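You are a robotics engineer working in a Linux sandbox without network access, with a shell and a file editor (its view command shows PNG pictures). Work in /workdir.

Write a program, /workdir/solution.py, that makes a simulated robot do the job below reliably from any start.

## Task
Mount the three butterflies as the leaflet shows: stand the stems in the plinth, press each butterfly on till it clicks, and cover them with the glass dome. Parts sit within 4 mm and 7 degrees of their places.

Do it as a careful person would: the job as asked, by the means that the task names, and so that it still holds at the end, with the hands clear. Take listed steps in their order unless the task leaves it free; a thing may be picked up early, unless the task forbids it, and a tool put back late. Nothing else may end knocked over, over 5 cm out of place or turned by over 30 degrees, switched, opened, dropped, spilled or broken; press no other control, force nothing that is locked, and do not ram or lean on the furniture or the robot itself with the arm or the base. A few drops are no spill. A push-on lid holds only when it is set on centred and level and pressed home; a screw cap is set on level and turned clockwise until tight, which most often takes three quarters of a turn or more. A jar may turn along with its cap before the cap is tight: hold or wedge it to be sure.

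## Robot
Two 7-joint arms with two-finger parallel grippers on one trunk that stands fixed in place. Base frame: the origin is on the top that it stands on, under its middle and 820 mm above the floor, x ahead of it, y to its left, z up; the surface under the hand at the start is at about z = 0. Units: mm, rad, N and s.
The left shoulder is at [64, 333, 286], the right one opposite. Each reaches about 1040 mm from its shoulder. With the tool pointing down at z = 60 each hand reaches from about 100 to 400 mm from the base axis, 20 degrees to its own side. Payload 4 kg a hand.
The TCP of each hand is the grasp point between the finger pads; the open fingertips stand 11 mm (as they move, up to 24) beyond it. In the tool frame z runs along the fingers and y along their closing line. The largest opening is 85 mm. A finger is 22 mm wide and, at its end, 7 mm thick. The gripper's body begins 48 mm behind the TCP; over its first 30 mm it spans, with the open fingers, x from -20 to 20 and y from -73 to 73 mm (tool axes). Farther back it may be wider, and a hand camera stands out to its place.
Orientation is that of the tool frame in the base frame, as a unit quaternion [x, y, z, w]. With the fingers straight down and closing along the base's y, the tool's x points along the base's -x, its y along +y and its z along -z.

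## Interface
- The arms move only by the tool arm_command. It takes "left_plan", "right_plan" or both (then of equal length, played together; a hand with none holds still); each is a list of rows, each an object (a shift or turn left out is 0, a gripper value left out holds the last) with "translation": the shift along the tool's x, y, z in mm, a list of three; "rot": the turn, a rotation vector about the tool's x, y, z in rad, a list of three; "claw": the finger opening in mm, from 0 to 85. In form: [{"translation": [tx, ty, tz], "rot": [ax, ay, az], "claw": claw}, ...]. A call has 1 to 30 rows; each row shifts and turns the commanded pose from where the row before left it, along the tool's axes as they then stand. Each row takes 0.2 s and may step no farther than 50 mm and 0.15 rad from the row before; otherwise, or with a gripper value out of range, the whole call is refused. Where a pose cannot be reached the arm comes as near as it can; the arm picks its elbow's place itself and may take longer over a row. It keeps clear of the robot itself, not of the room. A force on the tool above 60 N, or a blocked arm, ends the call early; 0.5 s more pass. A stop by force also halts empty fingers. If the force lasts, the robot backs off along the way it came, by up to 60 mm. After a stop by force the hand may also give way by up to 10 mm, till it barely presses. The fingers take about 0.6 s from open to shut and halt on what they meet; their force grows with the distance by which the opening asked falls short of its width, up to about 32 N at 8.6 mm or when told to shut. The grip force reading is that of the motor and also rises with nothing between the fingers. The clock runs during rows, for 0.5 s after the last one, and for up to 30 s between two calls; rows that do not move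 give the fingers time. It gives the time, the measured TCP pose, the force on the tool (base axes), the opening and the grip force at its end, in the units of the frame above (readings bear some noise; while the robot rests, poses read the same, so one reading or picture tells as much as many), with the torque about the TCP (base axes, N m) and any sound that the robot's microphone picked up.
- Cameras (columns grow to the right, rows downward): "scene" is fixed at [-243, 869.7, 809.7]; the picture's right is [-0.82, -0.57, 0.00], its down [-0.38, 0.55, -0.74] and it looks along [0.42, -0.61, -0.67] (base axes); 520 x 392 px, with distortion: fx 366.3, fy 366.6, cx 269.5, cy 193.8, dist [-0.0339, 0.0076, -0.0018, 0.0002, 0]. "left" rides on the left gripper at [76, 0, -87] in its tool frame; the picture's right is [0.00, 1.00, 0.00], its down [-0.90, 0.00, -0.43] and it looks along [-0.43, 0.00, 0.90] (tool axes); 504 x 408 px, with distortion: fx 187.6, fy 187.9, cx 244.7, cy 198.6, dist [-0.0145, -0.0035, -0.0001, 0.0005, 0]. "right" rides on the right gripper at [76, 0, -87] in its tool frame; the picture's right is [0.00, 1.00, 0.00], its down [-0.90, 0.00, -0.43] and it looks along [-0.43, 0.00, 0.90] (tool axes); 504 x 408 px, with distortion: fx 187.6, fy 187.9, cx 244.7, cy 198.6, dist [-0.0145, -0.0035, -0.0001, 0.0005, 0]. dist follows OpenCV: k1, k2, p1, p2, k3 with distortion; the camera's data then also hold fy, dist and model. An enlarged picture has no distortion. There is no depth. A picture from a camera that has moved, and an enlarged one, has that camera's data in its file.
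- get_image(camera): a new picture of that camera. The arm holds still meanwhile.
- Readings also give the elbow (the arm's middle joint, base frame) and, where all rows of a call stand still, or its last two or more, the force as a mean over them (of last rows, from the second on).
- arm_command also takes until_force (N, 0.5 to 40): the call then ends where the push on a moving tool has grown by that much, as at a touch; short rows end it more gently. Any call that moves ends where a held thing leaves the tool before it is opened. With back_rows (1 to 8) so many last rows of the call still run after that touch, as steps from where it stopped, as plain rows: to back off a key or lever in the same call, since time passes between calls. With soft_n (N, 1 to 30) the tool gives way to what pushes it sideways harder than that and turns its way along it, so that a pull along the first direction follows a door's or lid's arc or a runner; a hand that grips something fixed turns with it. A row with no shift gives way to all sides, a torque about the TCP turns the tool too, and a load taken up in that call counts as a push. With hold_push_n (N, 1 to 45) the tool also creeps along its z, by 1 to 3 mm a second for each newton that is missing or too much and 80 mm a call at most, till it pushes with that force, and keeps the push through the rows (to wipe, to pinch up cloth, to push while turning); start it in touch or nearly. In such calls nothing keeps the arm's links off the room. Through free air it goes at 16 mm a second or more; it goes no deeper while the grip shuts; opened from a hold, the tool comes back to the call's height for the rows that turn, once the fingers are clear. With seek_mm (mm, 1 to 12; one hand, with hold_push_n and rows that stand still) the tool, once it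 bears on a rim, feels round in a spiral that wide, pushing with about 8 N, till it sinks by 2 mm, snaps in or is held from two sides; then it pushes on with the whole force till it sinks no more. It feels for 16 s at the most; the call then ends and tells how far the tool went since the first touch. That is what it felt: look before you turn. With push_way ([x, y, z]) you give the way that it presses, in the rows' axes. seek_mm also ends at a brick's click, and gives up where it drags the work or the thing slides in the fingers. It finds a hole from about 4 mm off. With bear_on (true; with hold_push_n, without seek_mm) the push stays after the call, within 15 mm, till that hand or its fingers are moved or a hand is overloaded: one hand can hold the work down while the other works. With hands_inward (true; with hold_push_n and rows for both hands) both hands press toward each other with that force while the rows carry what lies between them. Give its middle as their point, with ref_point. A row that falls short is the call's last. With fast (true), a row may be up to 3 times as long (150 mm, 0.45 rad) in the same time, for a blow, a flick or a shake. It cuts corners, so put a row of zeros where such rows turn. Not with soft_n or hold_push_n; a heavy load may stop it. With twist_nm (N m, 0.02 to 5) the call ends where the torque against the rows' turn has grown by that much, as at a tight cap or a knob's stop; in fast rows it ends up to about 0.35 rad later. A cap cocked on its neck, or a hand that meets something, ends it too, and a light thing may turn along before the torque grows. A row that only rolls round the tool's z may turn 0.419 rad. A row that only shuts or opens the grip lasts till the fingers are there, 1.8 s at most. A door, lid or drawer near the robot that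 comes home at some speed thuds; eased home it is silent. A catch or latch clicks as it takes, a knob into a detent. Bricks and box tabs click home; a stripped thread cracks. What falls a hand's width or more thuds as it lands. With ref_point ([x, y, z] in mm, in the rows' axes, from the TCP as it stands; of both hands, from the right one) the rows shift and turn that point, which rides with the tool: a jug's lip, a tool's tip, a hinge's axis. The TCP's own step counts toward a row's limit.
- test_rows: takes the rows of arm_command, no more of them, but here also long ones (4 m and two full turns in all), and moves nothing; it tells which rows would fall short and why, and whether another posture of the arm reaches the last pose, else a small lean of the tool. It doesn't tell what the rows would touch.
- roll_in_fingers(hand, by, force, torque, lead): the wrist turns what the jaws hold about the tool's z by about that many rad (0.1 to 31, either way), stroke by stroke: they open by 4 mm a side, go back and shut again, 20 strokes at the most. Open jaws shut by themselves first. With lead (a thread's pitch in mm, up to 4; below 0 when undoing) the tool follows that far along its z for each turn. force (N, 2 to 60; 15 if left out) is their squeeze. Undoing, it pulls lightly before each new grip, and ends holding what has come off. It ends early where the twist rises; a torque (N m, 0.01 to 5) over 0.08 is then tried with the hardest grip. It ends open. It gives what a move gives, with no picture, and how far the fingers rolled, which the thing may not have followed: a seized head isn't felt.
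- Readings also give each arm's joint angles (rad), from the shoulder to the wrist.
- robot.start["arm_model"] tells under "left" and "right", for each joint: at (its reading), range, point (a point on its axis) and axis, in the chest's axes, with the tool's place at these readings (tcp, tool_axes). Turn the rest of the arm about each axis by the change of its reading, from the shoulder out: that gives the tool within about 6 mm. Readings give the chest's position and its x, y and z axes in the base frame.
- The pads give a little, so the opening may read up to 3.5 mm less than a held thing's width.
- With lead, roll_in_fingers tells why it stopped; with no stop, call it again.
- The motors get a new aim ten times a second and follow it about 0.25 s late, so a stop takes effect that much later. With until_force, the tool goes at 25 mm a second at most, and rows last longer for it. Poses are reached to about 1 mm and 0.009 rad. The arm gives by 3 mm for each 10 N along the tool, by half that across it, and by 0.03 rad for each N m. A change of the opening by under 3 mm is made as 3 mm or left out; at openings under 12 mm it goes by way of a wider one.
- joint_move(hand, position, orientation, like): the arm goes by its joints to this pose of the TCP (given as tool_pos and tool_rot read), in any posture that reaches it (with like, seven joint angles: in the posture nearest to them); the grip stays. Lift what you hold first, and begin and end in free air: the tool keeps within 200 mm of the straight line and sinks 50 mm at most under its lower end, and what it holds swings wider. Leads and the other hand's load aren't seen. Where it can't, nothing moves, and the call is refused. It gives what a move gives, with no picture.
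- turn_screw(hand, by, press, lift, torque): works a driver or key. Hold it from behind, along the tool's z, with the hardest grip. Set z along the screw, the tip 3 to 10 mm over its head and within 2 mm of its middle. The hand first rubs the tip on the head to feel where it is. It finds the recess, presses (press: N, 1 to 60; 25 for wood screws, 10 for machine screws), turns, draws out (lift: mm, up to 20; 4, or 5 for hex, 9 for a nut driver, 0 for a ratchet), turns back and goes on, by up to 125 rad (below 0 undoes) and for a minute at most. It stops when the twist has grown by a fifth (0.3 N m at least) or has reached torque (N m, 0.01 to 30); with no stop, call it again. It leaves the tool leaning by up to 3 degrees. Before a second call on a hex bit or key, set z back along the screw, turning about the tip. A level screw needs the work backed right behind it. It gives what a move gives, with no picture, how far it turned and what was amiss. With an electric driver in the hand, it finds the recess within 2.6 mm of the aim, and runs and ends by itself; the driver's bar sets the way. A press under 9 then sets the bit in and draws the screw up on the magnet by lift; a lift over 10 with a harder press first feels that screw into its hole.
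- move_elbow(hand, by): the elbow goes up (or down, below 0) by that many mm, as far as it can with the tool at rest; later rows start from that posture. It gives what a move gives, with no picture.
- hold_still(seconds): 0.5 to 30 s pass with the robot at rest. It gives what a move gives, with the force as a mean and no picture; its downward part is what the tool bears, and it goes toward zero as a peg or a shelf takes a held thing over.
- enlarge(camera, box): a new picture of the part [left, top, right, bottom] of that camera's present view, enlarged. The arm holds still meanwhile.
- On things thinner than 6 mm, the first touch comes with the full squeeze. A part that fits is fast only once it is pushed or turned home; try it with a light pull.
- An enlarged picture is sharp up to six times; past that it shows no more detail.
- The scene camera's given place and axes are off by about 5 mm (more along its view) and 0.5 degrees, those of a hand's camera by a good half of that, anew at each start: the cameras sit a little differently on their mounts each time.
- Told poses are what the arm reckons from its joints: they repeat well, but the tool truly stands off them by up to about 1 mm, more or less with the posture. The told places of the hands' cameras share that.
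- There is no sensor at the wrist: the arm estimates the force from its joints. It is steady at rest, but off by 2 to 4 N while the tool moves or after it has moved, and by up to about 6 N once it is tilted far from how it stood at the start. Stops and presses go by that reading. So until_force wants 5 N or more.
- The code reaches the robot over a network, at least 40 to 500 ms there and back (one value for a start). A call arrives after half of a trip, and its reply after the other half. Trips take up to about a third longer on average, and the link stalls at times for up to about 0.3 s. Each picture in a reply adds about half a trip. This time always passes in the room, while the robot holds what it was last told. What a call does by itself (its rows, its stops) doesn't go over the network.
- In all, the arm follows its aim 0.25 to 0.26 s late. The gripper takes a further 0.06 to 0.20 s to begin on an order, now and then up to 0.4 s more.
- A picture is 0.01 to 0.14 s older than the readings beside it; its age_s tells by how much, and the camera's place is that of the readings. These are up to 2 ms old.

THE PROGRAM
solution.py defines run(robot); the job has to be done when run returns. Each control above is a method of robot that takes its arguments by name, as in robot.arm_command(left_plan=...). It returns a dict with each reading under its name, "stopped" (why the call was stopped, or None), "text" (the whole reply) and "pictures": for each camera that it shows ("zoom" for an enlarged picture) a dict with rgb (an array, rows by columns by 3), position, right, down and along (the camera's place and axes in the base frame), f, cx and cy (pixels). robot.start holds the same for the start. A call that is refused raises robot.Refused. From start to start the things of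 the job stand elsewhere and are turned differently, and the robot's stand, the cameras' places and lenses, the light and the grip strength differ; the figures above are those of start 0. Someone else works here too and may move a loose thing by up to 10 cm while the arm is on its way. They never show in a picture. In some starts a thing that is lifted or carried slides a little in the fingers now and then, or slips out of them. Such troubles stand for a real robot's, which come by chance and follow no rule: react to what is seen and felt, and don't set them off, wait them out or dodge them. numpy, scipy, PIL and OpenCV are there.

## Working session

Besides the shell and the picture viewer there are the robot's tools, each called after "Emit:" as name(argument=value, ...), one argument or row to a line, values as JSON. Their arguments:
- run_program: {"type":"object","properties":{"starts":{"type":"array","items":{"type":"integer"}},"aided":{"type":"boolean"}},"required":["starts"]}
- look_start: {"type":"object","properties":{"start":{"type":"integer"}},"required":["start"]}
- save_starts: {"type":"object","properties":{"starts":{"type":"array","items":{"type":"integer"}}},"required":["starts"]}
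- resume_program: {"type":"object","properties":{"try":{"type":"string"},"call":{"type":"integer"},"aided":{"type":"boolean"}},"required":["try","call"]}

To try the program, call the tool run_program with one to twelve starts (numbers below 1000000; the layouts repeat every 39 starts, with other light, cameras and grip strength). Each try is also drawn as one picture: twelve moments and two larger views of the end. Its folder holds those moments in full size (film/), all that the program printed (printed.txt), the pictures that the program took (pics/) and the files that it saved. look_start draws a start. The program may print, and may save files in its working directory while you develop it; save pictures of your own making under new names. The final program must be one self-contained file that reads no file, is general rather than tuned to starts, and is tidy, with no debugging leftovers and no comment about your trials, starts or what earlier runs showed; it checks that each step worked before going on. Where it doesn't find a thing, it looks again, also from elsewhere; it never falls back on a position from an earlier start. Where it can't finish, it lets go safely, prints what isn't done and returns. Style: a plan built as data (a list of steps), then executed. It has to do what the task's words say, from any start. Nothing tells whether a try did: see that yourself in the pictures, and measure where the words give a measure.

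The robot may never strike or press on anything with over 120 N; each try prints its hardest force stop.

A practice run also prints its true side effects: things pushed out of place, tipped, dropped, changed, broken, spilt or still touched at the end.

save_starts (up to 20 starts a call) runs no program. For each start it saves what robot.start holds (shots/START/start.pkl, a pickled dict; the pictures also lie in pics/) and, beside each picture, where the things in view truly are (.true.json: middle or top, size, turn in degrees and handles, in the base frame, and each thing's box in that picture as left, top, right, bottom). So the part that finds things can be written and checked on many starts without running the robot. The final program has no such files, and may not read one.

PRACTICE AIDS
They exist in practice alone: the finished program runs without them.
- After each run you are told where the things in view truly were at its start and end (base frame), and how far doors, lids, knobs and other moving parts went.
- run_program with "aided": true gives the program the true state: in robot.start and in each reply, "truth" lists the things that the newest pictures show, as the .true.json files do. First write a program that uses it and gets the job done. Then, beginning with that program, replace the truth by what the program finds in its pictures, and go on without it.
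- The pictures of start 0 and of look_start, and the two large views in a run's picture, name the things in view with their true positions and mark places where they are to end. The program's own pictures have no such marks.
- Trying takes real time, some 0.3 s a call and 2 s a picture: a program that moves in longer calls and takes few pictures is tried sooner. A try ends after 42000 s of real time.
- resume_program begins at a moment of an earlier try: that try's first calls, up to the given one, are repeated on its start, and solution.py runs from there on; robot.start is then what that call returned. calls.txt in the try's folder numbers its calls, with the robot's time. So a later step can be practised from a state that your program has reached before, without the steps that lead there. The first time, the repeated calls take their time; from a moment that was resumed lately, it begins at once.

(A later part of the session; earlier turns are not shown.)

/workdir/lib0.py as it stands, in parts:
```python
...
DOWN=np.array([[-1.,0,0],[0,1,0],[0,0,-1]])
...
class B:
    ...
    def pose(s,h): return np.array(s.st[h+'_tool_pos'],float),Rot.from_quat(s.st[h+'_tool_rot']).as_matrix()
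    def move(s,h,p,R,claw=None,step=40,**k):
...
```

Emit:
run_program(
  starts=[0],
  aided=true,
)

```text
start 0: the program ran to its end; ended at 6 s after 9 calls; force stops 0; side effects: none; picture: runs/004_start0/film.png
truly, at the start (base frame, mm): long brass stem middle [315.0, -203.0, 65.0], turned -90.0 degrees; medium brass stem middle [239.0, -203.0, 50.0], turned -90.0 degrees; short brass stem middle [290.0, -56.0, 31.0], turned -31.0 degrees; glass dome middle [196.0, -99.0, 98.0], turned -83.0 degrees; blue enamel butterfly middle [213.0, -421.0, 38.0], turned -90.0 degrees; orange enamel butterfly middle [184.0, -198.0, 12.0], turned -92.0 degrees; yellow enamel butterfly middle [255.0, -421.0, 38.0], turned -90.0 degrees; nail lamp plug middle [618.0, -150.0, 260.0], turned -90.0 degrees; wax warmer plug middle [618.0, 50.0, 260.0], turned -90.0 degrees; curling wand plug middle [618.0, -440.0, 260.0], turned -90.0 degrees; battery charger plug middle [618.0, -505.0, 260.0], turned -90.0 degrees; curling wand cord middle [500.0, -446.0, 49.0]; toothbrush charger plug middle [618.0, -350.0, 260.0], turned -90.0 degrees; nail lamp button middle [505.0, -275.0, 109.0], slid to -0.0 (shut 0.0, open 3.0); rechargeable cell middle [341.0, -531.0, 8.0], turned -70.0 degrees; battery charger cord middle [600.0, -489.0, 86.0]
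truly, at the end (base frame, mm): long brass stem middle [315.0, -203.0, 65.0], turned -90.0 degrees; medium brass stem middle [239.0, -203.0, 50.0], turned -90.0 degrees; short brass stem middle [290.0, -56.0, 31.0], turned -31.0 degrees; glass dome middle [196.0, -99.0, 98.0], turned -83.0 degrees; blue enamel butterfly middle [213.0, -421.0, 38.0], turned -90.0 degrees; orange enamel butterfly middle [184.0, -198.0, 12.0], turned -92.0 degrees; yellow enamel butterfly middle [255.0, -421.0, 38.0], turned -90.0 degrees; nail lamp plug middle [618.0, -150.0, 260.0], turned -90.0 degrees; wax warmer plug middle [618.0, 50.0, 260.0], turned -90.0 degrees; display plinth middle [275.0, -306.0, 21.0], turned -90.0 degrees; nail lamp button middle [505.0, -275.0, 109.0], slid to -0.0 (shut 0.0, open 3.0); butterfly parts board middle [275.0, -250.0, 13.0], turned -90.0 degrees; nail lamp cord middle [603.0, -141.0, 81.0]; wax heat dial middle [387.0, -10.0, 40.0], turned to 0.0 degrees (shut 0.0, open 140.0); wax warmer middle [475.0, -10.0, 38.0], turned -90.0 degrees; nail lamp middle [485.0, -220.0, 53.0], turned -90.0 degrees
truly, parts that move: nail lamp button slides from 0 (shut) to 3 (open) mm: -0 at the start, -0 to -0 on the way, -0 at the end; wax heat dial turns from 0 (shut) to 140 (open) degrees: 0 at the start, 0 to 0 on the way, 0 at the end
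1.78 times; it has an f, cx and cy of its own {'position': array([-243. ,  869.7,  809.7]), 'right': array([-0.8207, -0.5714,  0.    ]), 'down': array([-0.3831,  0.5502, -0.7419]), 'along': array([ 0.4239, -0.6089, -0.6705]), 'f': 653.5, 'cx': 486.8, 'cy': 60.5, 'age_s': 0.112, 'rgb': (392, 520, 3)}
move right [ 300. -330.  260.] [299.7, -329.6, 260.5] None [ 1.52  0.54  2.16  2.14 -0.45  1.34 -2.33] []
t: 3.1
left_tool_pos: [451.2, -83.2, 310.6]
left_tool_rot: [0.0, 1.0, 0.001, 0.0]
left_wrist_force: [0.3, -0.7, 1.0]
left_wrist_torque: [0.07, 0.06, -0.03]
left_finger_gap: 85.1
left_grasp_force: 0.0
left_joint angles: [0.885, 0.651, 0.168, 0.925, -0.101, 1.574, 2.391]
left_elbow: [225.8, 136.0, 620.0]
right_tool_pos: [299.7, -329.6, 260.5]
right_tool_rot: [-0.001, 1.0, -0.001, 0.001]
right_wrist_force: [0.7, -1.5, 0.5]
right_wrist_torque: [0.21, -0.09, 0.1]
right_finger_gap: 85.1
right_grasp_force: 0.1
right_joint angles: [1.525, 0.536, 2.157, 2.145, -0.452, 1.337, -2.327]
right_elbow: [85.1, -110.8, 644.9]
right joints allow a turn about the tool's z of: [1.396, -5.934]
chest position: [0.0, 0.1, 285.9]
chest axes: [[1.0, 0.0, 0.0], [0.0, 1.0, 0.0], [0.0, 0.0, 1.0]]
2.00 times; it has an f, cx and cy of its own {'position': array([ 223.2, -329.5,  347.9]), 'right': array([-3.3e-03,  1.0e+00, -7.0e-04]), 'down': array([0.9031, 0.0033, 0.4294]), 'along': array([ 4.294e-01,  9.000e-04, -9.031e-01]), 'f': 374.6, 'cx': 210.0, 'cy': 345.0, 'age_s': 0.093, 'rgb': (408, 504, 3)}
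```

```bash
cd /workdir; ls runs/004_start0 runs/004_start0/pics; cat runs/004_start0/calls.txt
```

```text
runs/004_start0:
calls.txt
film
film.png
pics
printed.txt
solution.py

runs/004_start0/pics:
000_left.json
000_left.png
000_right.json
000_right.png
000_scene.json
000_scene.png
001_zoom.json
001_zoom.png
002_zoom.json
002_zoom.png
003_zoom.json
003_zoom.png
005_right.json
005_right.png
006_zoom.json
006_zoom.png
007_zoom.json
007_zoom.png
008_zoom.json
008_zoom.png
009_zoom.json
009_zoom.png
1 0.2 s enlarge
2 0.7 s enlarge
3 1.2 s enlarge
4 3.1 s arm_command
5 3.4 s get_image
6 3.9 s enlarge
7 4.3 s enlarge
8 4.8 s enlarge
9 5.3 s enlarge
```

```bash
cd /workdir; cat > mont.py <<'E'
import cv2,numpy as np,sys
# usage: mont.py cols scale files...
cols=int(sys.argv[1]); sc=float(sys.argv[2]); fs=sys.argv[3:]
ims=[cv2.imread(f) for f in fs]
H=max(i.shape[0] for i in ims);W=max(i.shape[1] for i in ims)
out=[]
for f,i in zip(fs,ims):
    o=np.zeros((H,W,3),np.uint8);o[:i.shape[0],:i.shape[1]]=i
    o=cv2.resize(o,None,fx=sc,fy=sc,interpolation=cv2.INTER_CUBIC if sc>1 else cv2.INTER_AREA)
    cv2.putText(o,f.split('/')[-1][:-4],(3,12),0,0.45,(255,0,255),1)
    out.append(o)
while len(out)%cols: out.append(out[0]*0)
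cv2.imwrite('/workdir/m.png',np.vstack([np.hstack(out[i:i+cols]) for i in range(0,len(out),cols)]))
E
cd runs/004_start0/pics; python3 /workdir/mont.py 2 1.4 001_zoom.png 002_zoom.png 003_zoom.png 005_right.png; cp /workdir/m.png /workdir/m2.png;  python3 /workdir/mont.py 2 1.4 006_zoom.png 007_zoom.png 008_zoom.png 009_zoom.png
```

```text
(no output)
```

View /workdir/m2.png

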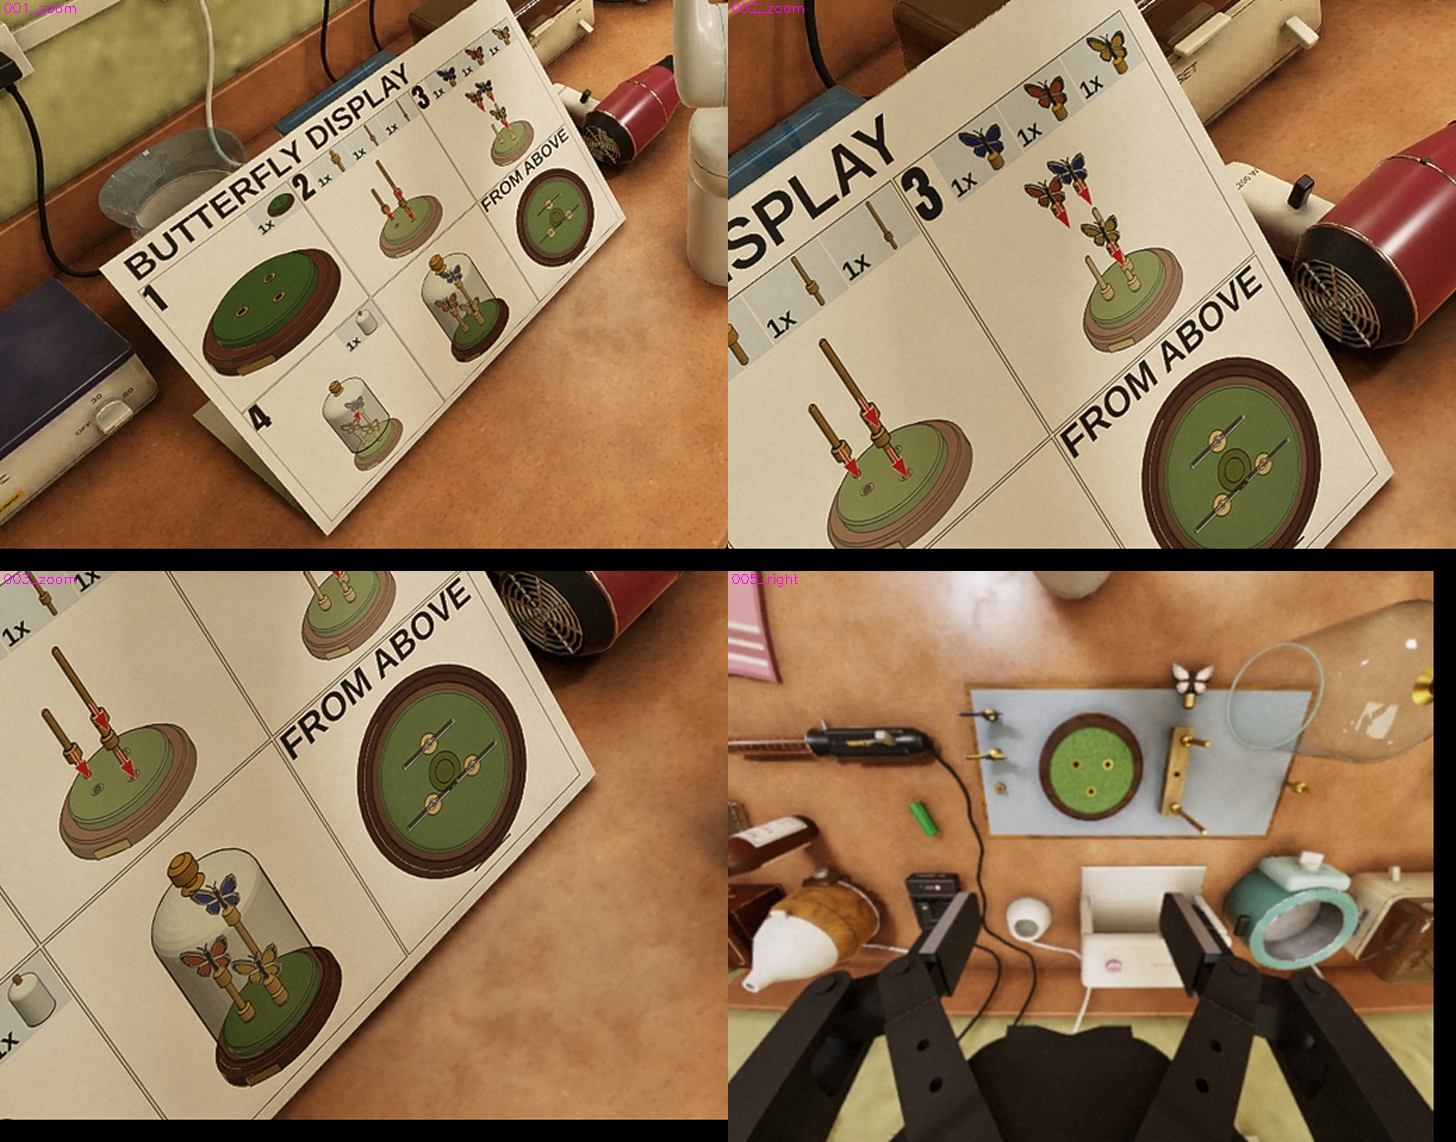

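View /workdir/m.png

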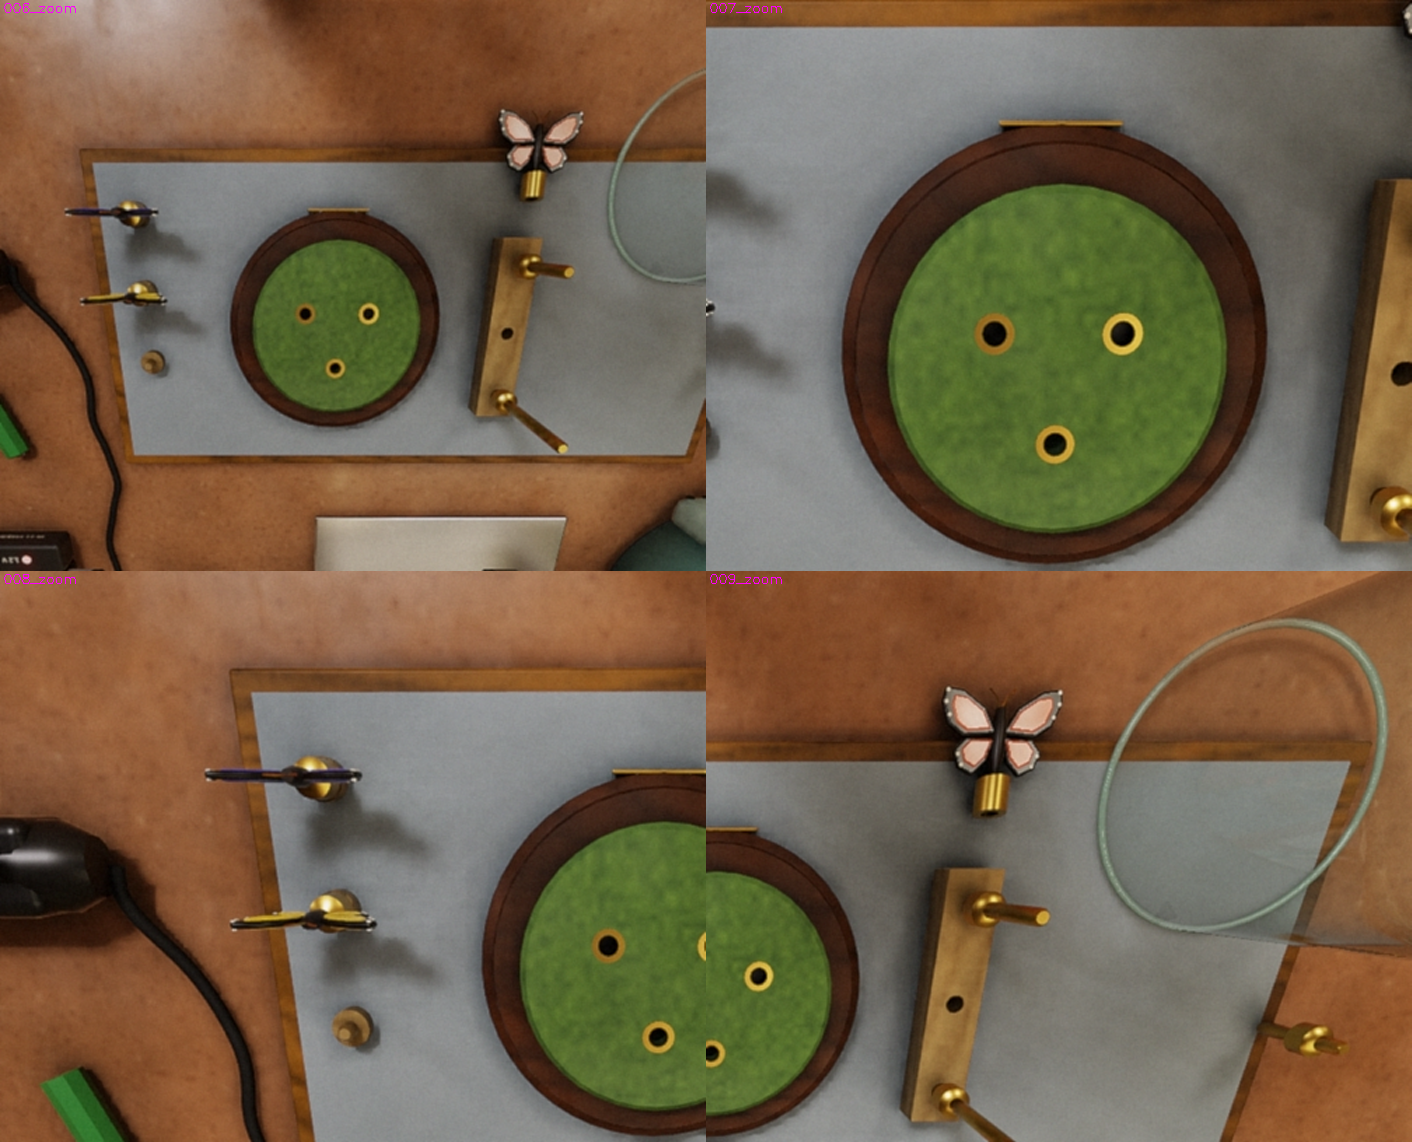

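View /workdir/runs/004_start0/film.png

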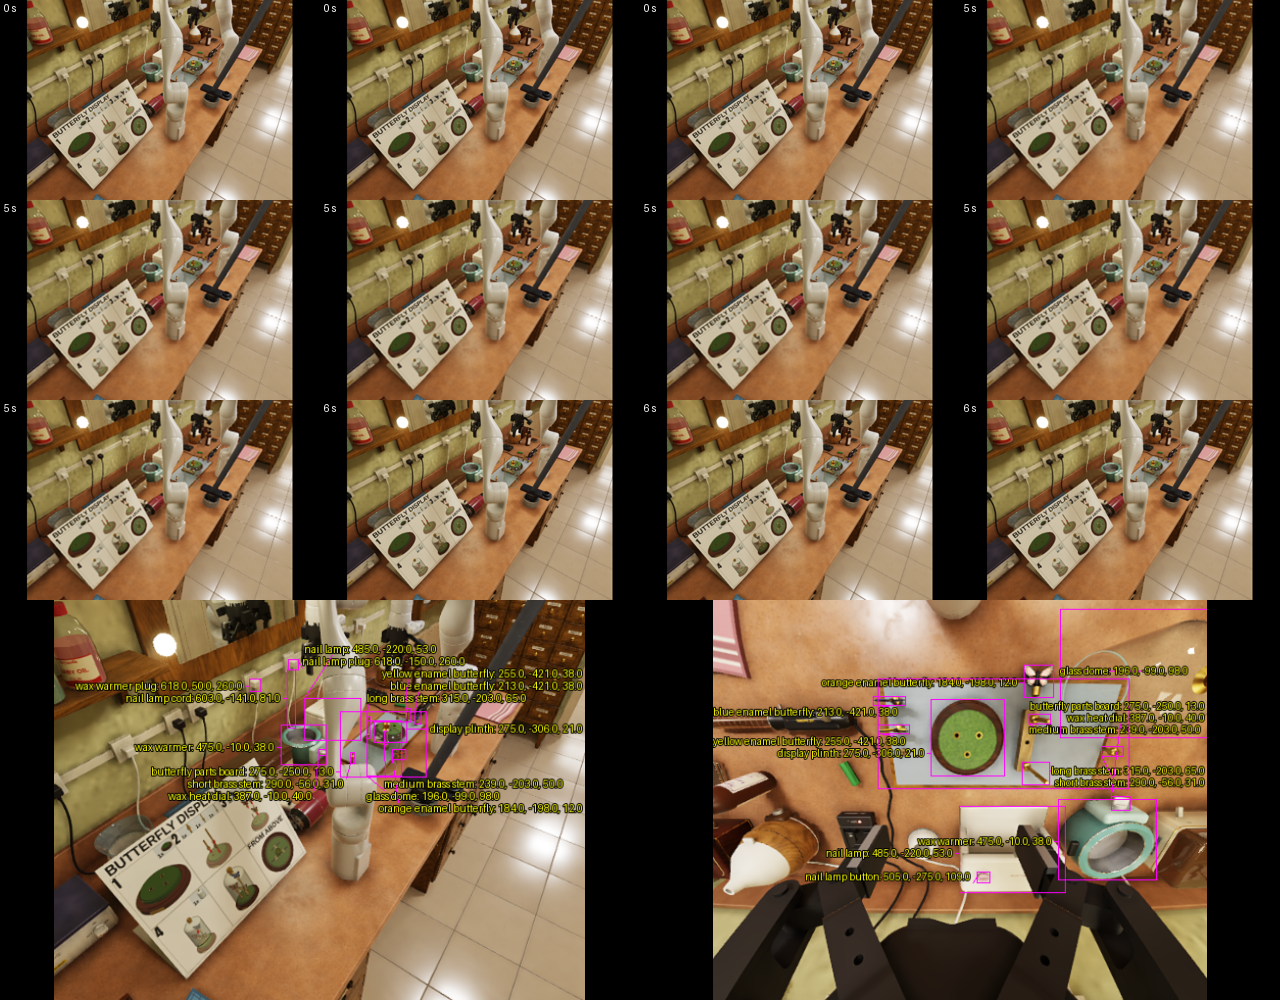

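```bash
cd /workdir; cat >> lib0.py <<'E'
class Arm:
    def __init__(s,start,h):
        m=start['arm_model'][h]; C=np.array(start['chest axes']).T; c=np.array(start['chest position'])
        s.q0=np.array(m['at']); s.lim=np.array(m['range'])
        s.P=np.array(m['point'])@C.T+c; s.A=np.array(m['axis'])@C.T; s.A/=np.linalg.norm(s.A,axis=1)[:,None]
        s.t=C@np.array(m['tcp'])+c; s.R=C@np.array(m['tool_axes']).T
    def fk(s,q):
        R=np.eye(3);t=np.zeros(3);P=[];A=[]
        for i in range(7):
            p=R@s.P[i]+t;a=R@s.A[i];P.append(p);A.append(a)
            Q=Rot.from_rotvec(a*(q[i]-s.q0[i])).as_matrix()
            R=Q@R;t=Q@(t-p)+p
        return R@s.t+t,R@s.R,np.array(P),np.array(A)
    def ik(s,p,R,q,it=100):
        q=np.array(q,float)
        for _ in range(it):
            t,Rt,P,A=s.fk(q)
            e=np.r_[p-t,300*Rot.from_matrix(R@Rt.T).as_rotvec()]
            if np.linalg.norm(e)<0.1: return q
            J=np.vstack([np.cross(A,t-P).T,300*A.T])
            dq=J.T@np.linalg.solve(J@J.T+100*np.eye(6),e)
            dq*=min(1,0.3/np.abs(dq).max())
            q=np.clip(q+dq,s.lim[:,0]+.05,s.lim[:,1]-.05)
        return None
CAM=np.array([76,0,-87.])
def tool_for_view(target,dist,az,el,below=False):
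    """camera at azimuth az / elevation el from the target, target on the optical axis"""
    d=np.array([np.cos(np.radians(el))*np.cos(np.radians(az)),np.cos(np.radians(el))*np.sin(np.radians(az)),np.sin(np.radians(el))])
    c=np.array(target)+dist*d; al=-d
    right=np.array([-np.sin(np.radians(az)),np.cos(np.radians(az)),0])
    if below: right=-right
    dn=np.cross(al,right)
    Rc=np.array([right,dn,al]).T
    Ct=np.array([[0,1,0],[-.9032,0,-.4291],[-.4291,0,.9032]]).T
    R=Rc@Ct.T
    return c-R@CAM,R
def zoom_at(b,h,P,mag):
    p,R=b.pose(h); pic=b.r.start['pictures'][h]
    Ct=np.array([[0,1,0],[-.9032,0,-.4291],[-.4291,0,.9032]]).T
    v=(R@Ct).T@(np.array(P)-p-R@CAM)
    u=pic['cx']+pic['f']*v[0]/v[2];w=pic['cy']+pic['f']*v[1]/v[2]
    a,c=252/mag,204/mag
    u=np.clip(u,a,504-a);w=np.clip(w,c,408-c)
    return b.r.enlarge(camera=h,box=[float(u-a),float(w-c),float(u+a),float(w+c)])
E
cat > k.py <<'E'
from lib0 import *
d=pickle.load(open('shots/0/start.pkl','rb'))
for h in ['left','right']:
    a=Arm(d,h); t,R,P,A=a.fk(np.zeros(7)); print(np.round(t,1),np.round(R,3),np.round(P,1),np.round(A,3),sep='\n')
    for q4 in [0.035,2.48,2.53]:
        q=np.zeros(7);q[3]=q4;t,R,P,A=a.fk(q);print(q4,np.linalg.norm(P[5]-P[1]))
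pic=d['pictures']['scene']
for u,v in [(136,372),(248,245),(40,264),(200,156)]:
    r=pic['along']+pic['right']*(u-pic['cx'])/pic['f']+pic['down']*(v-pic['cy'])/pic['f']
    for z in [0,250]: print(u,v,pic['position']+r*(z-pic['position'][2])/r[2])
for s in [0,1,7,8,36]:
    print(s,[(t['name'],t['centre'],t.get('size')) for c in ['scene','left','right'] for t in __import__('json').load(open(f'shots/{s}/pics/000_{c}.true.json'))['things'] if not any(k in t['name'] for k in ['stem','enamel','plug','cord','dome'])])
E
python3 k.py
```

```text
[  59.8  328.8 1330.6]
[[-1.  0. -0.]
 [-0. -1.  0.]
 [-0.  0.  1.]]
[[  59.9  330.1  157.6]
 [  59.9  335.5  285.9]
 [  59.9  341.9  496.3]
 [  59.8  335.5  706.7]
 [  59.8  329.1  915.2]
 [  59.8  328.9 1021.1]
 [  59.8  328.8 1188.5]]
[[ 0.  0. -1.]
 [-0.  1.  0.]
 [ 0.  0.  1.]
 [-0.  1. -0.]
 [-0.  0.  1.]
 [-0.  1. -0.]
 [-0.  0.  1.]]
0.035 735.0858126596866
2.48 259.14234432588984
2.53 243.50114300341238
[  60.  -328.5 1330.5]
[[-1.  0. -0.]
 [-0. -1.  0.]
 [-0.  0.  1.]]
[[  60.1 -329.9  157.6]
 [  60.1 -335.3  285.9]
 [  60.1 -341.7  496.4]
 [  60.1 -335.3  706.7]
 [  60.1 -328.9  915.1]
 [  60.1 -328.7 1021. ]
 [  60.  -328.5 1188.5]]
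[[ 0.  0.  1.]
 [-0.  1.  0.]
 [ 0.  0. -1.]
 [-0.  1.  0.]
 [ 0. -0. -1.]
 [-0.  1. -0.]
 [ 0. -0. -1.]]
0.035 735.0376085537522
2.48 259.26013323117803
2.53 243.62211328474115
136 372 [178.27550247 765.30239451   0.        ]
136 372 [ 48.20402462 797.53581599 250.        ]
248 245 [194.71369592 348.38700226   0.        ]
248 245 [ 59.5668218  509.34568996 250.        ]
40 264 [618.50501343 724.77996515   0.        ]
40 264 [352.50988763 769.52494318 250.        ]
200 156 [601.06668109 110.00139272   0.        ]
200 156 [340.45575078 344.56314623 250.        ]
0 [('nail lamp button', [505.0, -275.0, 109.0], None), ('rechargeable cell', [341.0, -531.0, 8.0], [17.0, 50.0, 17.0]), ('nail lamp button', [505.0, -275.0, 109.0], None), ('rechargeable cell', [341.0, -531.0, 8.0], [17.0, 50.0, 17.0]), ('nail lamp button', [505.0, -275.0, 109.0], None), ('rechargeable cell', [341.0, -531.0, 8.0], [17.0, 50.0, 17.0])]
1 [('perfume bottle', [524.0, -603.0, 510.0], [42.0, 24.0, 59.0]), ('perfume bottle', [539.0, -533.0, 515.0], [56.0, 56.0, 70.0]), ('wax heat dial', [387.0, -10.0, 40.0], None), ('perfume bottle', [543.0, -466.0, 517.0], [53.0, 53.0, 74.0]), ('wax warmer', [475.0, -10.0, 38.0], [172.0, 158.0, 75.0]), ('lavender oil bottle pump', [349.0, -715.0, 157.0], None), ('perfume bottle', [530.0, -658.0, 521.0], [40.0, 23.0, 82.0]), ('perfume bottle', [524.0, -603.0, 510.0], [42.0, 24.0, 59.0]), ('perfume bottle', [539.0, -533.0, 515.0], [56.0, 56.0, 70.0]), ('wax heat dial', [387.0, -10.0, 40.0], None), ('perfume bottle', [543.0, -466.0, 517.0], [53.0, 53.0, 74.0]), ('wax warmer', [475.0, -10.0, 38.0], [172.0, 158.0, 75.0]), ('lavender oil bottle pump', [349.0, -715.0, 157.0], None), ('perfume bottle', [530.0, -658.0, 521.0], [40.0, 23.0, 82.0]), ('perfume bottle', [524.0, -603.0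, 510.0], [42.0, 24.0, 59.0]), ('perfume bottle', [539.0, -533.0, 515.0], [56.0, 56.0, 70.0]), ('wax heat dial', [387.0, -10.0, 40.0], None), ('perfume bottle', [543.0, -466.0, 517.0], [53.0, 53.0, 74.0]), ('wax warmer', [475.0, -10.0, 38.0], [172.0, 158.0, 75.0]), ('lavender oil bottle pump', [349.0, -715.0, 157.0], None), ('perfume bottle', [530.0, -658.0, 521.0], [40.0, 23.0, 82.0])]
7 [('lavender oil bottle pump', [399.0, -715.0, 157.0], None), ('oil diffuser lid', [540.0, -700.0, 108.0], None), ('lavender oil bottle', [405.0, -715.0, 67.0], [44.0, 44.0, 133.0]), ('wax warmer', [525.0, -10.0, 38.0], [172.0, 158.0, 75.0]), ('wax heat dial', [437.0, -10.0, 40.0], None), ('lavender oil bottle pump', [399.0, -715.0, 157.0], None), ('oil diffuser lid', [540.0, -700.0, 108.0], None), ('lavender oil bottle', [405.0, -715.0, 67.0], [44.0, 44.0, 133.0]), ('wax warmer', [525.0, -10.0, 38.0], [172.0, 158.0, 75.0]), ('wax heat dial', [437.0, -10.0, 40.0], None), ('lavender oil bottle pump', [399.0, -715.0, 157.0], None), ('oil diffuser lid', [540.0, -700.0, 108.0], None), ('lavender oil bottle', [405.0, -715.0, 67.0], [44.0, 44.0, 133.0]), ('wax warmer', [525.0, -10.0, 38.0], [172.0, 158.0, 75.0]), ('wax heat dial', [437.0, -10.0, 40.0], None)]
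8 [('lavender oil bottle pump', [399.0, -665.0, 157.0], None), ('oil diffuser lid', [540.0, -650.0, 108.0], None), ('lavender oil bottle', [405.0, -665.0, 67.0], [44.0, 44.0, 133.0]), ('diffuser button', [468.0, -650.0, 21.0], None), ('make-up lamp switch', [668.0, -190.0, 375.0], None), ('perfume bottle', [574.0, -553.0, 510.0], [42.0, 24.0, 59.0]), ('lavender oil bottle pump', [399.0, -665.0, 157.0], None), ('oil diffuser lid', [540.0, -650.0, 108.0], None), ('lavender oil bottle', [405.0, -665.0, 67.0], [44.0, 44.0, 133.0]), ('diffuser button', [468.0, -650.0, 21.0], None), ('make-up lamp switch', [668.0, -190.0, 375.0], None), ('perfume bottle', [574.0, -553.0, 510.0], [42.0, 24.0, 59.0]), ('lavender oil bottle pump', [399.0, -665.0, 157.0], None), ('oil diffuser lid', [540.0, -650.0, 108.0], None), ('lavender oil bottle', [405.0, -665.0, 67.0], [44.0, 44.0, 133.0]), ('diffuser button', [468.0, -650.0, 21.0], None), ('make-up lamp switch', [668.0, -190.0, 375.0], None), ('perfume bottle', [574.0, -553.0, 510.0], [42.0, 24.0, 59.0])]
36 [('lavender oil bottle pump', [349.0, -765.0, 157.0], None), ('oil diffuser lid', [490.0, -750.0, 108.0], None), ('perfume bottle', [543.0, -517.0, 517.0], [53.0, 53.0, 74.0]), ('lavender oil bottle pump', [349.0, -765.0, 157.0], None), ('oil diffuser lid', [490.0, -750.0, 108.0], None), ('perfume bottle', [543.0, -517.0, 517.0], [53.0, 53.0, 74.0]), ('lavender oil bottle pump', [349.0, -765.0, 157.0], None), ('oil diffuser lid', [490.0, -750.0, 108.0], None), ('perfume bottle', [543.0, -517.0, 517.0], [53.0, 53.0, 74.0])]
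```

```bash
cd /workdir; cat lib0.py > solution.py; cat >> solution.py <<'E'
def run(robot):
    pic=robot.start['pictures']['scene']
    P=np.array([250,520,100.])-pic['position']
    z=P@pic['along'];u=pic['cx']+pic['f']*(P@pic['right'])/z;v=pic['cy']+pic['f']*(P@pic['down'])/z
    a=pic['f']*230/z
    robot.enlarge(camera='scene',box=[max(0,u-a),max(0,v-a*.75),u+a,min(392,v+a*.75)])
E
```

```text
(no output)
```

Emit:
run_program(
  starts=[1,7,10,22,24,33],
  aided=true,
)

```text
start 1: the program ran to its end; ended at 0 s after 1 calls; force stops 0; side effects: none; picture: runs/005_start1/film.png
truly, at the start (base frame, mm): long brass stem middle [315.0, -203.0, 65.0], turned -90.0 degrees; medium brass stem middle [239.0, -203.0, 50.0], turned -90.0 degrees; short brass stem middle [347.0, -207.0, 31.0], turned -157.0 degrees; glass dome middle [290.0, -67.0, 98.0], turned 92.0 degrees; blue enamel butterfly middle [202.0, -394.0, 15.0], turned 38.0 degrees; orange enamel butterfly middle [297.0, -421.0, 38.0], turned -90.0 degrees; yellow enamel butterfly middle [255.0, -421.0, 38.0], turned -90.0 degrees; perfume bottle middle [524.0, -603.0, 510.0], turned -91.0 degrees; perfume bottle middle [539.0, -533.0, 515.0], turned -92.0 degrees; wax heat dial middle [387.0, -10.0, 40.0], turned to 0.0 degrees (shut 0.0, open 140.0); perfume bottle middle [543.0, -466.0, 517.0], turned -98.0 degrees; nail lamp plug middle [618.0, -150.0, 260.0], turned -90.0 degrees; wax warmer plug middle [618.0, 50.0, 260.0], turned -90.0 degrees; wax warmer middle [475.0, -10.0, 38.0], turned -90.0 degrees; lavender oil bottle pump middle [349.0, -715.0, 157.0], slid to -0.0 (shut 0.0, open 14.0); perfume bottle middle [530.0, -658.0, 521.0], turned -89.0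 degrees
truly, at the end (base frame, mm): long brass stem middle [315.0, -203.0, 65.0], turned -90.0 degrees; medium brass stem middle [239.0, -203.0, 50.0], turned -90.0 degrees; short brass stem middle [347.0, -207.0, 31.0], turned -157.0 degrees; glass dome middle [290.0, -67.0, 98.0], turned 92.0 degrees; blue enamel butterfly middle [202.0, -394.0, 15.0], turned 38.0 degrees; orange enamel butterfly middle [297.0, -421.0, 38.0], turned -90.0 degrees; yellow enamel butterfly middle [255.0, -421.0, 38.0], turned -90.0 degrees; perfume bottle middle [524.0, -603.0, 510.0], turned -91.0 degrees; perfume bottle middle [539.0, -533.0, 515.0], turned -92.0 degrees; wax heat dial middle [387.0, -10.0, 40.0], turned to 0.0 degrees (shut 0.0, open 140.0); perfume bottle middle [543.0, -466.0, 517.0], turned -98.0 degrees; nail lamp plug middle [618.0, -150.0, 260.0], turned -90.0 degrees; wax warmer plug middle [618.0, 50.0, 260.0], turned -90.0 degrees; wax warmer middle [475.0, -10.0, 38.0], turned -90.0 degrees; lavender oil bottle pump middle [349.0, -715.0, 157.0], slid to -0.0 (shut 0.0, open 14.0); perfume bottle middle [530.0, -658.0, 521.0], turned -89.0 degrees
truly, parts that move: wax heat dial turns from 0 (shut) to 140 (open) degrees: 0 at the start, 0 to 0 on the way, 0 at the end; lavender oil bottle pump slides from 0 (shut) to 14 (open) mm: -0 at the start, -0 to -0 on the way, -0 at the end

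start 7: the program ran to its end; ended at 1 s after 1 calls; force stops 0; side effects: none; picture: runs/005_start7/film.png
truly, at the start (base frame, mm): long brass stem middle [365.0, -203.0, 65.0], turned -90.0 degrees; medium brass stem middle [289.0, -203.0, 50.0], turned -90.0 degrees; short brass stem middle [274.0, -34.0, 23.0], turned -90.0 degrees; glass dome middle [359.0, -88.0, 98.0], turned -9.0 degrees; blue enamel butterfly middle [242.0, -437.0, 12.0], turned -2.0 degrees; orange enamel butterfly middle [347.0, -421.0, 38.0], turned -90.0 degrees; yellow enamel butterfly middle [305.0, -421.0, 38.0], turned -90.0 degrees; lavender oil bottle pump middle [399.0, -715.0, 157.0], slid to -0.0 (shut 0.0, open 14.0); wax warmer plug middle [668.0, 50.0, 260.0], turned -90.0 degrees; oil diffuser lid middle [540.0, -700.0, 108.0], turned to -0.0 degrees (shut 0.0, open 100.0); lavender oil bottle middle [405.0, -715.0, 67.0], turned -90.0 degrees; oil diffuser plug middle [668.0, -640.0, 260.0], turned -90.0 degrees; nail lamp cord middle [653.0, -142.0, 81.0]; wax warmer cord middle [654.0, 61.0, 83.0]; wax warmer middle [525.0, -10.0, 38.0], turned -90.0 degrees; wax heat dial middle [437.0, -10.0, 40.0], turned to 0.0 degrees (shut 0.0, open 140.0)
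truly, at the end (base frame, mm): long brass stem middle [365.0, -203.0, 65.0], turned -90.0 degrees; medium brass stem middle [289.0, -203.0, 50.0], turned -90.0 degrees; short brass stem middle [274.0, -34.0, 23.0], turned -90.0 degrees; glass dome middle [359.0, -88.0, 98.0], turned -9.0 degrees; blue enamel butterfly middle [242.0, -437.0, 12.0], turned -2.0 degrees; orange enamel butterfly middle [347.0, -421.0, 38.0], turned -90.0 degrees; yellow enamel butterfly middle [305.0, -421.0, 38.0], turned -90.0 degrees; lavender oil bottle pump middle [399.0, -715.0, 157.0], slid to -0.0 (shut 0.0, open 14.0); wax warmer plug middle [668.0, 50.0, 260.0], turned -90.0 degrees; oil diffuser lid middle [540.0, -700.0, 108.0], turned to -0.0 degrees (shut 0.0, open 100.0); lavender oil bottle middle [405.0, -715.0, 67.0], turned -90.0 degrees; oil diffuser plug middle [668.0, -640.0, 260.0], turned -90.0 degrees; nail lamp cord middle [653.0, -142.0, 81.0]; wax warmer cord middle [654.0, 61.0, 83.0]; wax warmer middle [525.0, -10.0, 38.0], turned -90.0 degrees; wax heat dial middle [437.0, -10.0, 40.0], turned to 0.0 degrees (shut 0.0, open 140.0)
truly, parts that move: lavender oil bottle pump slides from 0 (shut) to 14 (open) mm: -0 at the start, -0 to -0 on the way, -0 at the end; oil diffuser lid turns from 0 (shut) to 100 (open) degrees: -0 at the start, -0 to -0 on the way, -0 at the end; wax heat dial turns from 0 (shut) to 140 (open) degrees: 0 at the start, 0 to 0 on the way, 0 at the end

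start 10: the program ran to its end; ended at 0 s after 1 calls; force stops 0; side effects: none; picture: runs/005_start10/film.png
truly, at the start (base frame, mm): long brass stem middle [365.0, -153.0, 65.0], turned -90.0 degrees; medium brass stem middle [289.0, -153.0, 50.0], turned -90.0 degrees; short brass stem middle [256.0, -159.0, 31.0], turned -17.0 degrees; glass dome middle [355.0, -55.0, 98.0], turned 121.0 degrees; blue enamel butterfly middle [242.0, -85.0, 13.0], turned 70.0 degrees; orange enamel butterfly middle [347.0, -371.0, 38.0], turned -90.0 degrees; yellow enamel butterfly middle [305.0, -371.0, 38.0], turned -90.0 degrees; lavender oil bottle pump middle [399.0, -665.0, 157.0], slid to -0.0 (shut 0.0, open 14.0); perfume bottle middle [589.0, -483.0, 515.0], turned -92.0 degrees; perfume bottle middle [593.0, -417.0, 517.0], turned -98.0 degrees; nail lamp plug middle [668.0, -100.0, 260.0], turned -90.0 degrees; curling wand switch middle [285.0, -480.0, 44.0], turned to -0.0 degrees (shut 0.0, open 50.0); wax heat dial middle [437.0, 40.0, 40.0], turned to 0.0 degrees (shut 0.0, open 140.0); lavender oil bottle middle [405.0, -665.0, 67.0], turned -90.0 degrees; oil diffuser lid middle [540.0, -650.0, 108.0], turned to -0.0 degrees (shut 0.0, open 100.0); oil diffuser plug middle [668.0, -590.0, 260.0], turned -90.0 degrees
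truly, at the end (base frame, mm): long brass stem middle [365.0, -153.0, 65.0], turned -90.0 degrees; medium brass stem middle [289.0, -153.0, 50.0], turned -90.0 degrees; short brass stem middle [256.0, -159.0, 31.0], turned -17.0 degrees; glass dome middle [355.0, -55.0, 98.0], turned 121.0 degrees; blue enamel butterfly middle [242.0, -85.0, 13.0], turned 70.0 degrees; orange enamel butterfly middle [347.0, -371.0, 38.0], turned -90.0 degrees; yellow enamel butterfly middle [305.0, -371.0, 38.0], turned -90.0 degrees; lavender oil bottle pump middle [399.0, -665.0, 157.0], slid to -0.0 (shut 0.0, open 14.0); perfume bottle middle [589.0, -483.0, 515.0], turned -92.0 degrees; perfume bottle middle [593.0, -417.0, 517.0], turned -98.0 degrees; nail lamp plug middle [668.0, -100.0, 260.0], turned -90.0 degrees; curling wand switch middle [285.0, -480.0, 44.0], turned to -0.0 degrees (shut 0.0, open 50.0); wax heat dial middle [437.0, 40.0, 40.0], turned to 0.0 degrees (shut 0.0, open 140.0); lavender oil bottle middle [405.0, -665.0, 67.0], turned -90.0 degrees; oil diffuser lid middle [540.0, -650.0, 108.0], turned to -0.0 degrees (shut 0.0, open 100.0); oil diffuser plug middle [668.0, -590.0, 260.0], turned -90.0 degrees
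truly, parts that move: lavender oil bottle pump slides from 0 (shut) to 14 (open) mm: -0 at the start, -0 to -0 on the way, -0 at the end; curling wand switch turns from 0 (shut) to 50 (open) degrees: -0 at the start, -0 to -0 on the way, -0 at the end; wax heat dial turns from 0 (shut) to 140 (open) degrees: 0 at the start, 0 to 0 on the way, 0 at the end; oil diffuser lid turns from 0 (shut) to 100 (open) degrees: -0 at the start, -0 to -0 on the way, -0 at the end

start 22: the program ran to its end; ended at 0 s after 1 calls; force stops 0; side effects: none; picture: runs/005_start22/film.png
truly, at the start (base frame, mm): long brass stem middle [315.0, -203.0, 65.0], turned -90.0 degrees; medium brass stem middle [239.0, -203.0, 50.0], turned -90.0 degrees; short brass stem middle [299.0, -128.0, 31.0], turned 7.0 degrees; glass dome middle [204.0, -60.0, 95.0], turned 170.0 degrees; blue enamel butterfly middle [197.0, -410.0, 15.0], turned 164.0 degrees; orange enamel butterfly middle [297.0, -421.0, 38.0], turned -90.0 degrees; yellow enamel butterfly middle [255.0, -421.0, 38.0], turned -90.0 degrees; nail lamp plug middle [618.0, -150.0, 260.0], turned -90.0 degrees; battery charger plug middle [618.0, -505.0, 260.0], turned -90.0 degrees; curling wand plug middle [618.0, -440.0, 260.0], turned -90.0 degrees; make-up lamp switch middle [618.0, -240.0, 375.0], turned to 50.0 degrees (shut 0.0, open 50.0); wax warmer plug middle [618.0, 50.0, 260.0], turned -90.0 degrees; toothbrush charger plug middle [618.0, -350.0, 260.0], turned -90.0 degrees; curling wand cord middle [500.0, -446.0, 49.0]; oil diffuser plug middle [618.0, -640.0, 260.0], turned -90.0 degrees; lavender oil bottle pump middle [349.0, -715.0, 157.0], slid to -0.0 (shut 0.0, open 14.0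)
truly, at the end (base frame, mm): long brass stem middle [315.0, -203.0, 65.0], turned -90.0 degrees; medium brass stem middle [239.0, -203.0, 50.0], turned -90.0 degrees; short brass stem middle [299.0, -128.0, 31.0], turned 7.0 degrees; glass dome middle [204.0, -60.0, 95.0], turned 170.0 degrees; blue enamel butterfly middle [197.0, -410.0, 15.0], turned 164.0 degrees; orange enamel butterfly middle [297.0, -421.0, 38.0], turned -90.0 degrees; yellow enamel butterfly middle [255.0, -421.0, 38.0], turned -90.0 degrees; nail lamp plug middle [618.0, -150.0, 260.0], turned -90.0 degrees; battery charger plug middle [618.0, -505.0, 260.0], turned -90.0 degrees; curling wand plug middle [618.0, -440.0, 260.0], turned -90.0 degrees; make-up lamp switch middle [618.0, -240.0, 375.0], turned to 50.0 degrees (shut 0.0, open 50.0); wax warmer plug middle [618.0, 50.0, 260.0], turned -90.0 degrees; toothbrush charger plug middle [618.0, -350.0, 260.0], turned -90.0 degrees; curling wand cord middle [500.0, -446.0, 49.0]; oil diffuser plug middle [618.0, -640.0, 260.0], turned -90.0 degrees; lavender oil bottle pump middle [349.0, -715.0, 157.0], slid to -0.0 (shut 0.0, open 14.0)
truly, parts that move: make-up lamp switch turns from 0 (shut) to 50 (open) degrees: 50 at the start, 50 to 50 on the way, 50 at the end; lavender oil bottle pump slides from 0 (shut) to 14 (open) mm: -0 at the start, -0 to -0 on the way, -0 at the end

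start 24: the program ran to its end; ended at 0 s after 1 calls; force stops 0; side effects: none; picture: runs/005_start24/film.png
truly, at the start (base frame, mm): long brass stem middle [365.0, -153.0, 65.0], turned -90.0 degrees; medium brass stem middle [289.0, -153.0, 50.0], turned -90.0 degrees; short brass stem middle [403.0, -6.0, 31.0], turned 60.0 degrees; glass dome middle [305.0, -67.0, 98.0], turned 88.0 degrees; blue enamel butterfly middle [263.0, -371.0, 38.0], turned -90.0 degrees; orange enamel butterfly middle [347.0, -371.0, 38.0], turned -90.0 degrees; yellow enamel butterfly middle [305.0, -371.0, 38.0], turned -90.0 degrees; nail lamp plug middle [668.0, -100.0, 260.0], turned -90.0 degrees; perfume bottle middle [574.0, -553.0, 510.0], turned -91.0 degrees; lavender oil bottle pump middle [399.0, -665.0, 157.0], slid to -0.0 (shut 0.0, open 14.0); wax warmer plug middle [668.0, 100.0, 260.0], turned -90.0 degrees; perfume bottle middle [580.0, -608.0, 521.0], turned -89.0 degrees; perfume bottle stopper middle [574.0, -553.0, 544.0], turned -91.0 degrees; perfume bottle middle [591.0, -671.0, 524.0], turned -82.0 degrees; perfume bottle middle [589.0, -483.0, 515.0], turned -92.0 degrees; oil diffuser plug middle [668.0, -590.0, 260.0], turned -90.0 degrees
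truly, at the end (base frame, mm): long brass stem middle [365.0, -153.0, 65.0], turned -90.0 degrees; medium brass stem middle [289.0, -153.0, 50.0], turned -90.0 degrees; short brass stem middle [403.0, -6.0, 31.0], turned 60.0 degrees; glass dome middle [305.0, -67.0, 98.0], turned 88.0 degrees; blue enamel butterfly middle [263.0, -371.0, 38.0], turned -90.0 degrees; orange enamel butterfly middle [347.0, -371.0, 38.0], turned -90.0 degrees; yellow enamel butterfly middle [305.0, -371.0, 38.0], turned -90.0 degrees; nail lamp plug middle [668.0, -100.0, 260.0], turned -90.0 degrees; perfume bottle middle [574.0, -553.0, 510.0], turned -91.0 degrees; lavender oil bottle pump middle [399.0, -665.0, 157.0], slid to -0.0 (shut 0.0, open 14.0); wax warmer plug middle [668.0, 100.0, 260.0], turned -90.0 degrees; perfume bottle middle [580.0, -608.0, 521.0], turned -89.0 degrees; perfume bottle stopper middle [574.0, -553.0, 544.0], turned -91.0 degrees; perfume bottle middle [591.0, -671.0, 524.0], turned -82.0 degrees; perfume bottle middle [589.0, -483.0, 515.0], turned -92.0 degrees; oil diffuser plug middle [668.0, -590.0, 260.0], turned -90.0 degrees
truly, parts that move: lavender oil bottle pump slides from 0 (shut) to 14 (open) mm: -0 at the start, -0 to -0 on the way, -0 at the end

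start 33: the program ran to its end; ended at 0 s after 1 calls; force stops 0; side effects: none; picture: runs/005_start33/film.png
truly, at the start (base frame, mm): long brass stem middle [315.0, -203.0, 65.0], turned -90.0 degrees; medium brass stem middle [239.0, -203.0, 50.0], turned -90.0 degrees; short brass stem middle [213.0, -206.0, 31.0], turned 178.0 degrees; glass dome middle [280.0, -85.0, 98.0], turned 87.0 degrees; blue enamel butterfly middle [213.0, -421.0, 38.0], turned -90.0 degrees; orange enamel butterfly middle [297.0, -421.0, 38.0], turned -90.0 degrees; yellow enamel butterfly middle [255.0, -421.0, 38.0], turned -90.0 degrees; nail lamp plug middle [618.0, -150.0, 260.0], turned -90.0 degrees; wax warmer plug middle [618.0, 50.0, 260.0], turned -90.0 degrees; battery charger plug middle [618.0, -505.0, 260.0], turned -90.0 degrees; curling wand plug middle [618.0, -440.0, 260.0], turned -90.0 degrees; oil diffuser plug middle [618.0, -640.0, 260.0], turned -90.0 degrees; perfume bottle middle [539.0, -533.0, 515.0], turned -92.0 degrees; nail lamp cord middle [603.0, -142.0, 81.0]; perfume bottle middle [543.0, -467.0, 517.0], turned -98.0 degrees; toothbrush charger plug middle [618.0, -350.0, 260.0], turned -90.0 degrees
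truly, at the end (base frame, mm): long brass stem middle [315.0, -203.0, 65.0], turned -90.0 degrees; medium brass stem middle [239.0, -203.0, 50.0], turned -90.0 degrees; short brass stem middle [213.0, -206.0, 31.0], turned 178.0 degrees; glass dome middle [280.0, -85.0, 98.0], turned 87.0 degrees; blue enamel butterfly middle [213.0, -421.0, 38.0], turned -90.0 degrees; orange enamel butterfly middle [297.0, -421.0, 38.0], turned -90.0 degrees; yellow enamel butterfly middle [255.0, -421.0, 38.0], turned -90.0 degrees; nail lamp plug middle [618.0, -150.0, 260.0], turned -90.0 degrees; wax warmer plug middle [618.0, 50.0, 260.0], turned -90.0 degrees; battery charger plug middle [618.0, -505.0, 260.0], turned -90.0 degrees; curling wand plug middle [618.0, -440.0, 260.0], turned -90.0 degrees; oil diffuser plug middle [618.0, -640.0, 260.0], turned -90.0 degrees; perfume bottle middle [539.0, -533.0, 515.0], turned -92.0 degrees; nail lamp cord middle [603.0, -142.0, 81.0]; perfume bottle middle [543.0, -467.0, 517.0], turned -98.0 degrees; toothbrush charger plug middle [618.0, -350.0, 260.0], turned -90.0 degrees
```

```bash
cd /workdir; python3 mont.py 3 1.0 runs/005_start*/pics/001_zoom.png
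cat lib0.py > solution.py; cat >> solution.py <<'E'
def run(robot):
    b=B(robot); arms={h:Arm(robot.start,h) for h in ['left','right']}
    def view(h,t,d,az,el,below=False):
        p,R=tool_for_view(t,d,az,el,below)
        q=arms[h].ik(p,R,b.st[h+'_joint angles'],300)
        print('view',t,az,el,np.round(p),q if q is None else np.round(q,2))
        p0,R0=b.pose(h)
        if p0[2]<280: b.move(h,[p0[0],p0[1],280],R0)
        try:
            b.st=robot.joint_move(hand=h,position=[p[0],p[1],max(p[2],280)],orientation=Rot.from_matrix(R).as_quat().tolist())
        except robot.Refused as e:
            print('refused',e); return False
        b.move(h,p,R); return True
    if view('left',[265,556,125],330,180,50):
        zoom_at(b,'left',[265,556,125],1.8); zoom_at(b,'left',[220,556,60],4); zoom_at(b,'left',[220,420,60],4); zoom_at(b,'left',[280,420,160],4); zoom_at(b,'left',[280,556,160],4)
    b.move('right',[300,-560,330],DOWN)
    if view('right',[255,-421,38],200,-35,50):
        robot.get_image(camera='right')
        zoom_at(b,'right',[255,-421,38],6); zoom_at(b,'right',[213,-421,38],6); zoom_at(b,'right',[297,-421,20],6); zoom_at(b,'right',[275,-306,21],3)
    if view('right',[275,-203,50],240,-30,45):
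        robot.get_image(camera='right')
        zoom_at(b,'right',[239,-203,50],4); zoom_at(b,'right',[315,-203,65],3); zoom_at(b,'right',[290,-56,31],6); zoom_at(b,'right',[196,-99,165],6); zoom_at(b,'right',[196,-99,100],2.2);zoom_at(b,'right',[184,-198,12],6)
E
```

```text
(no output)
```

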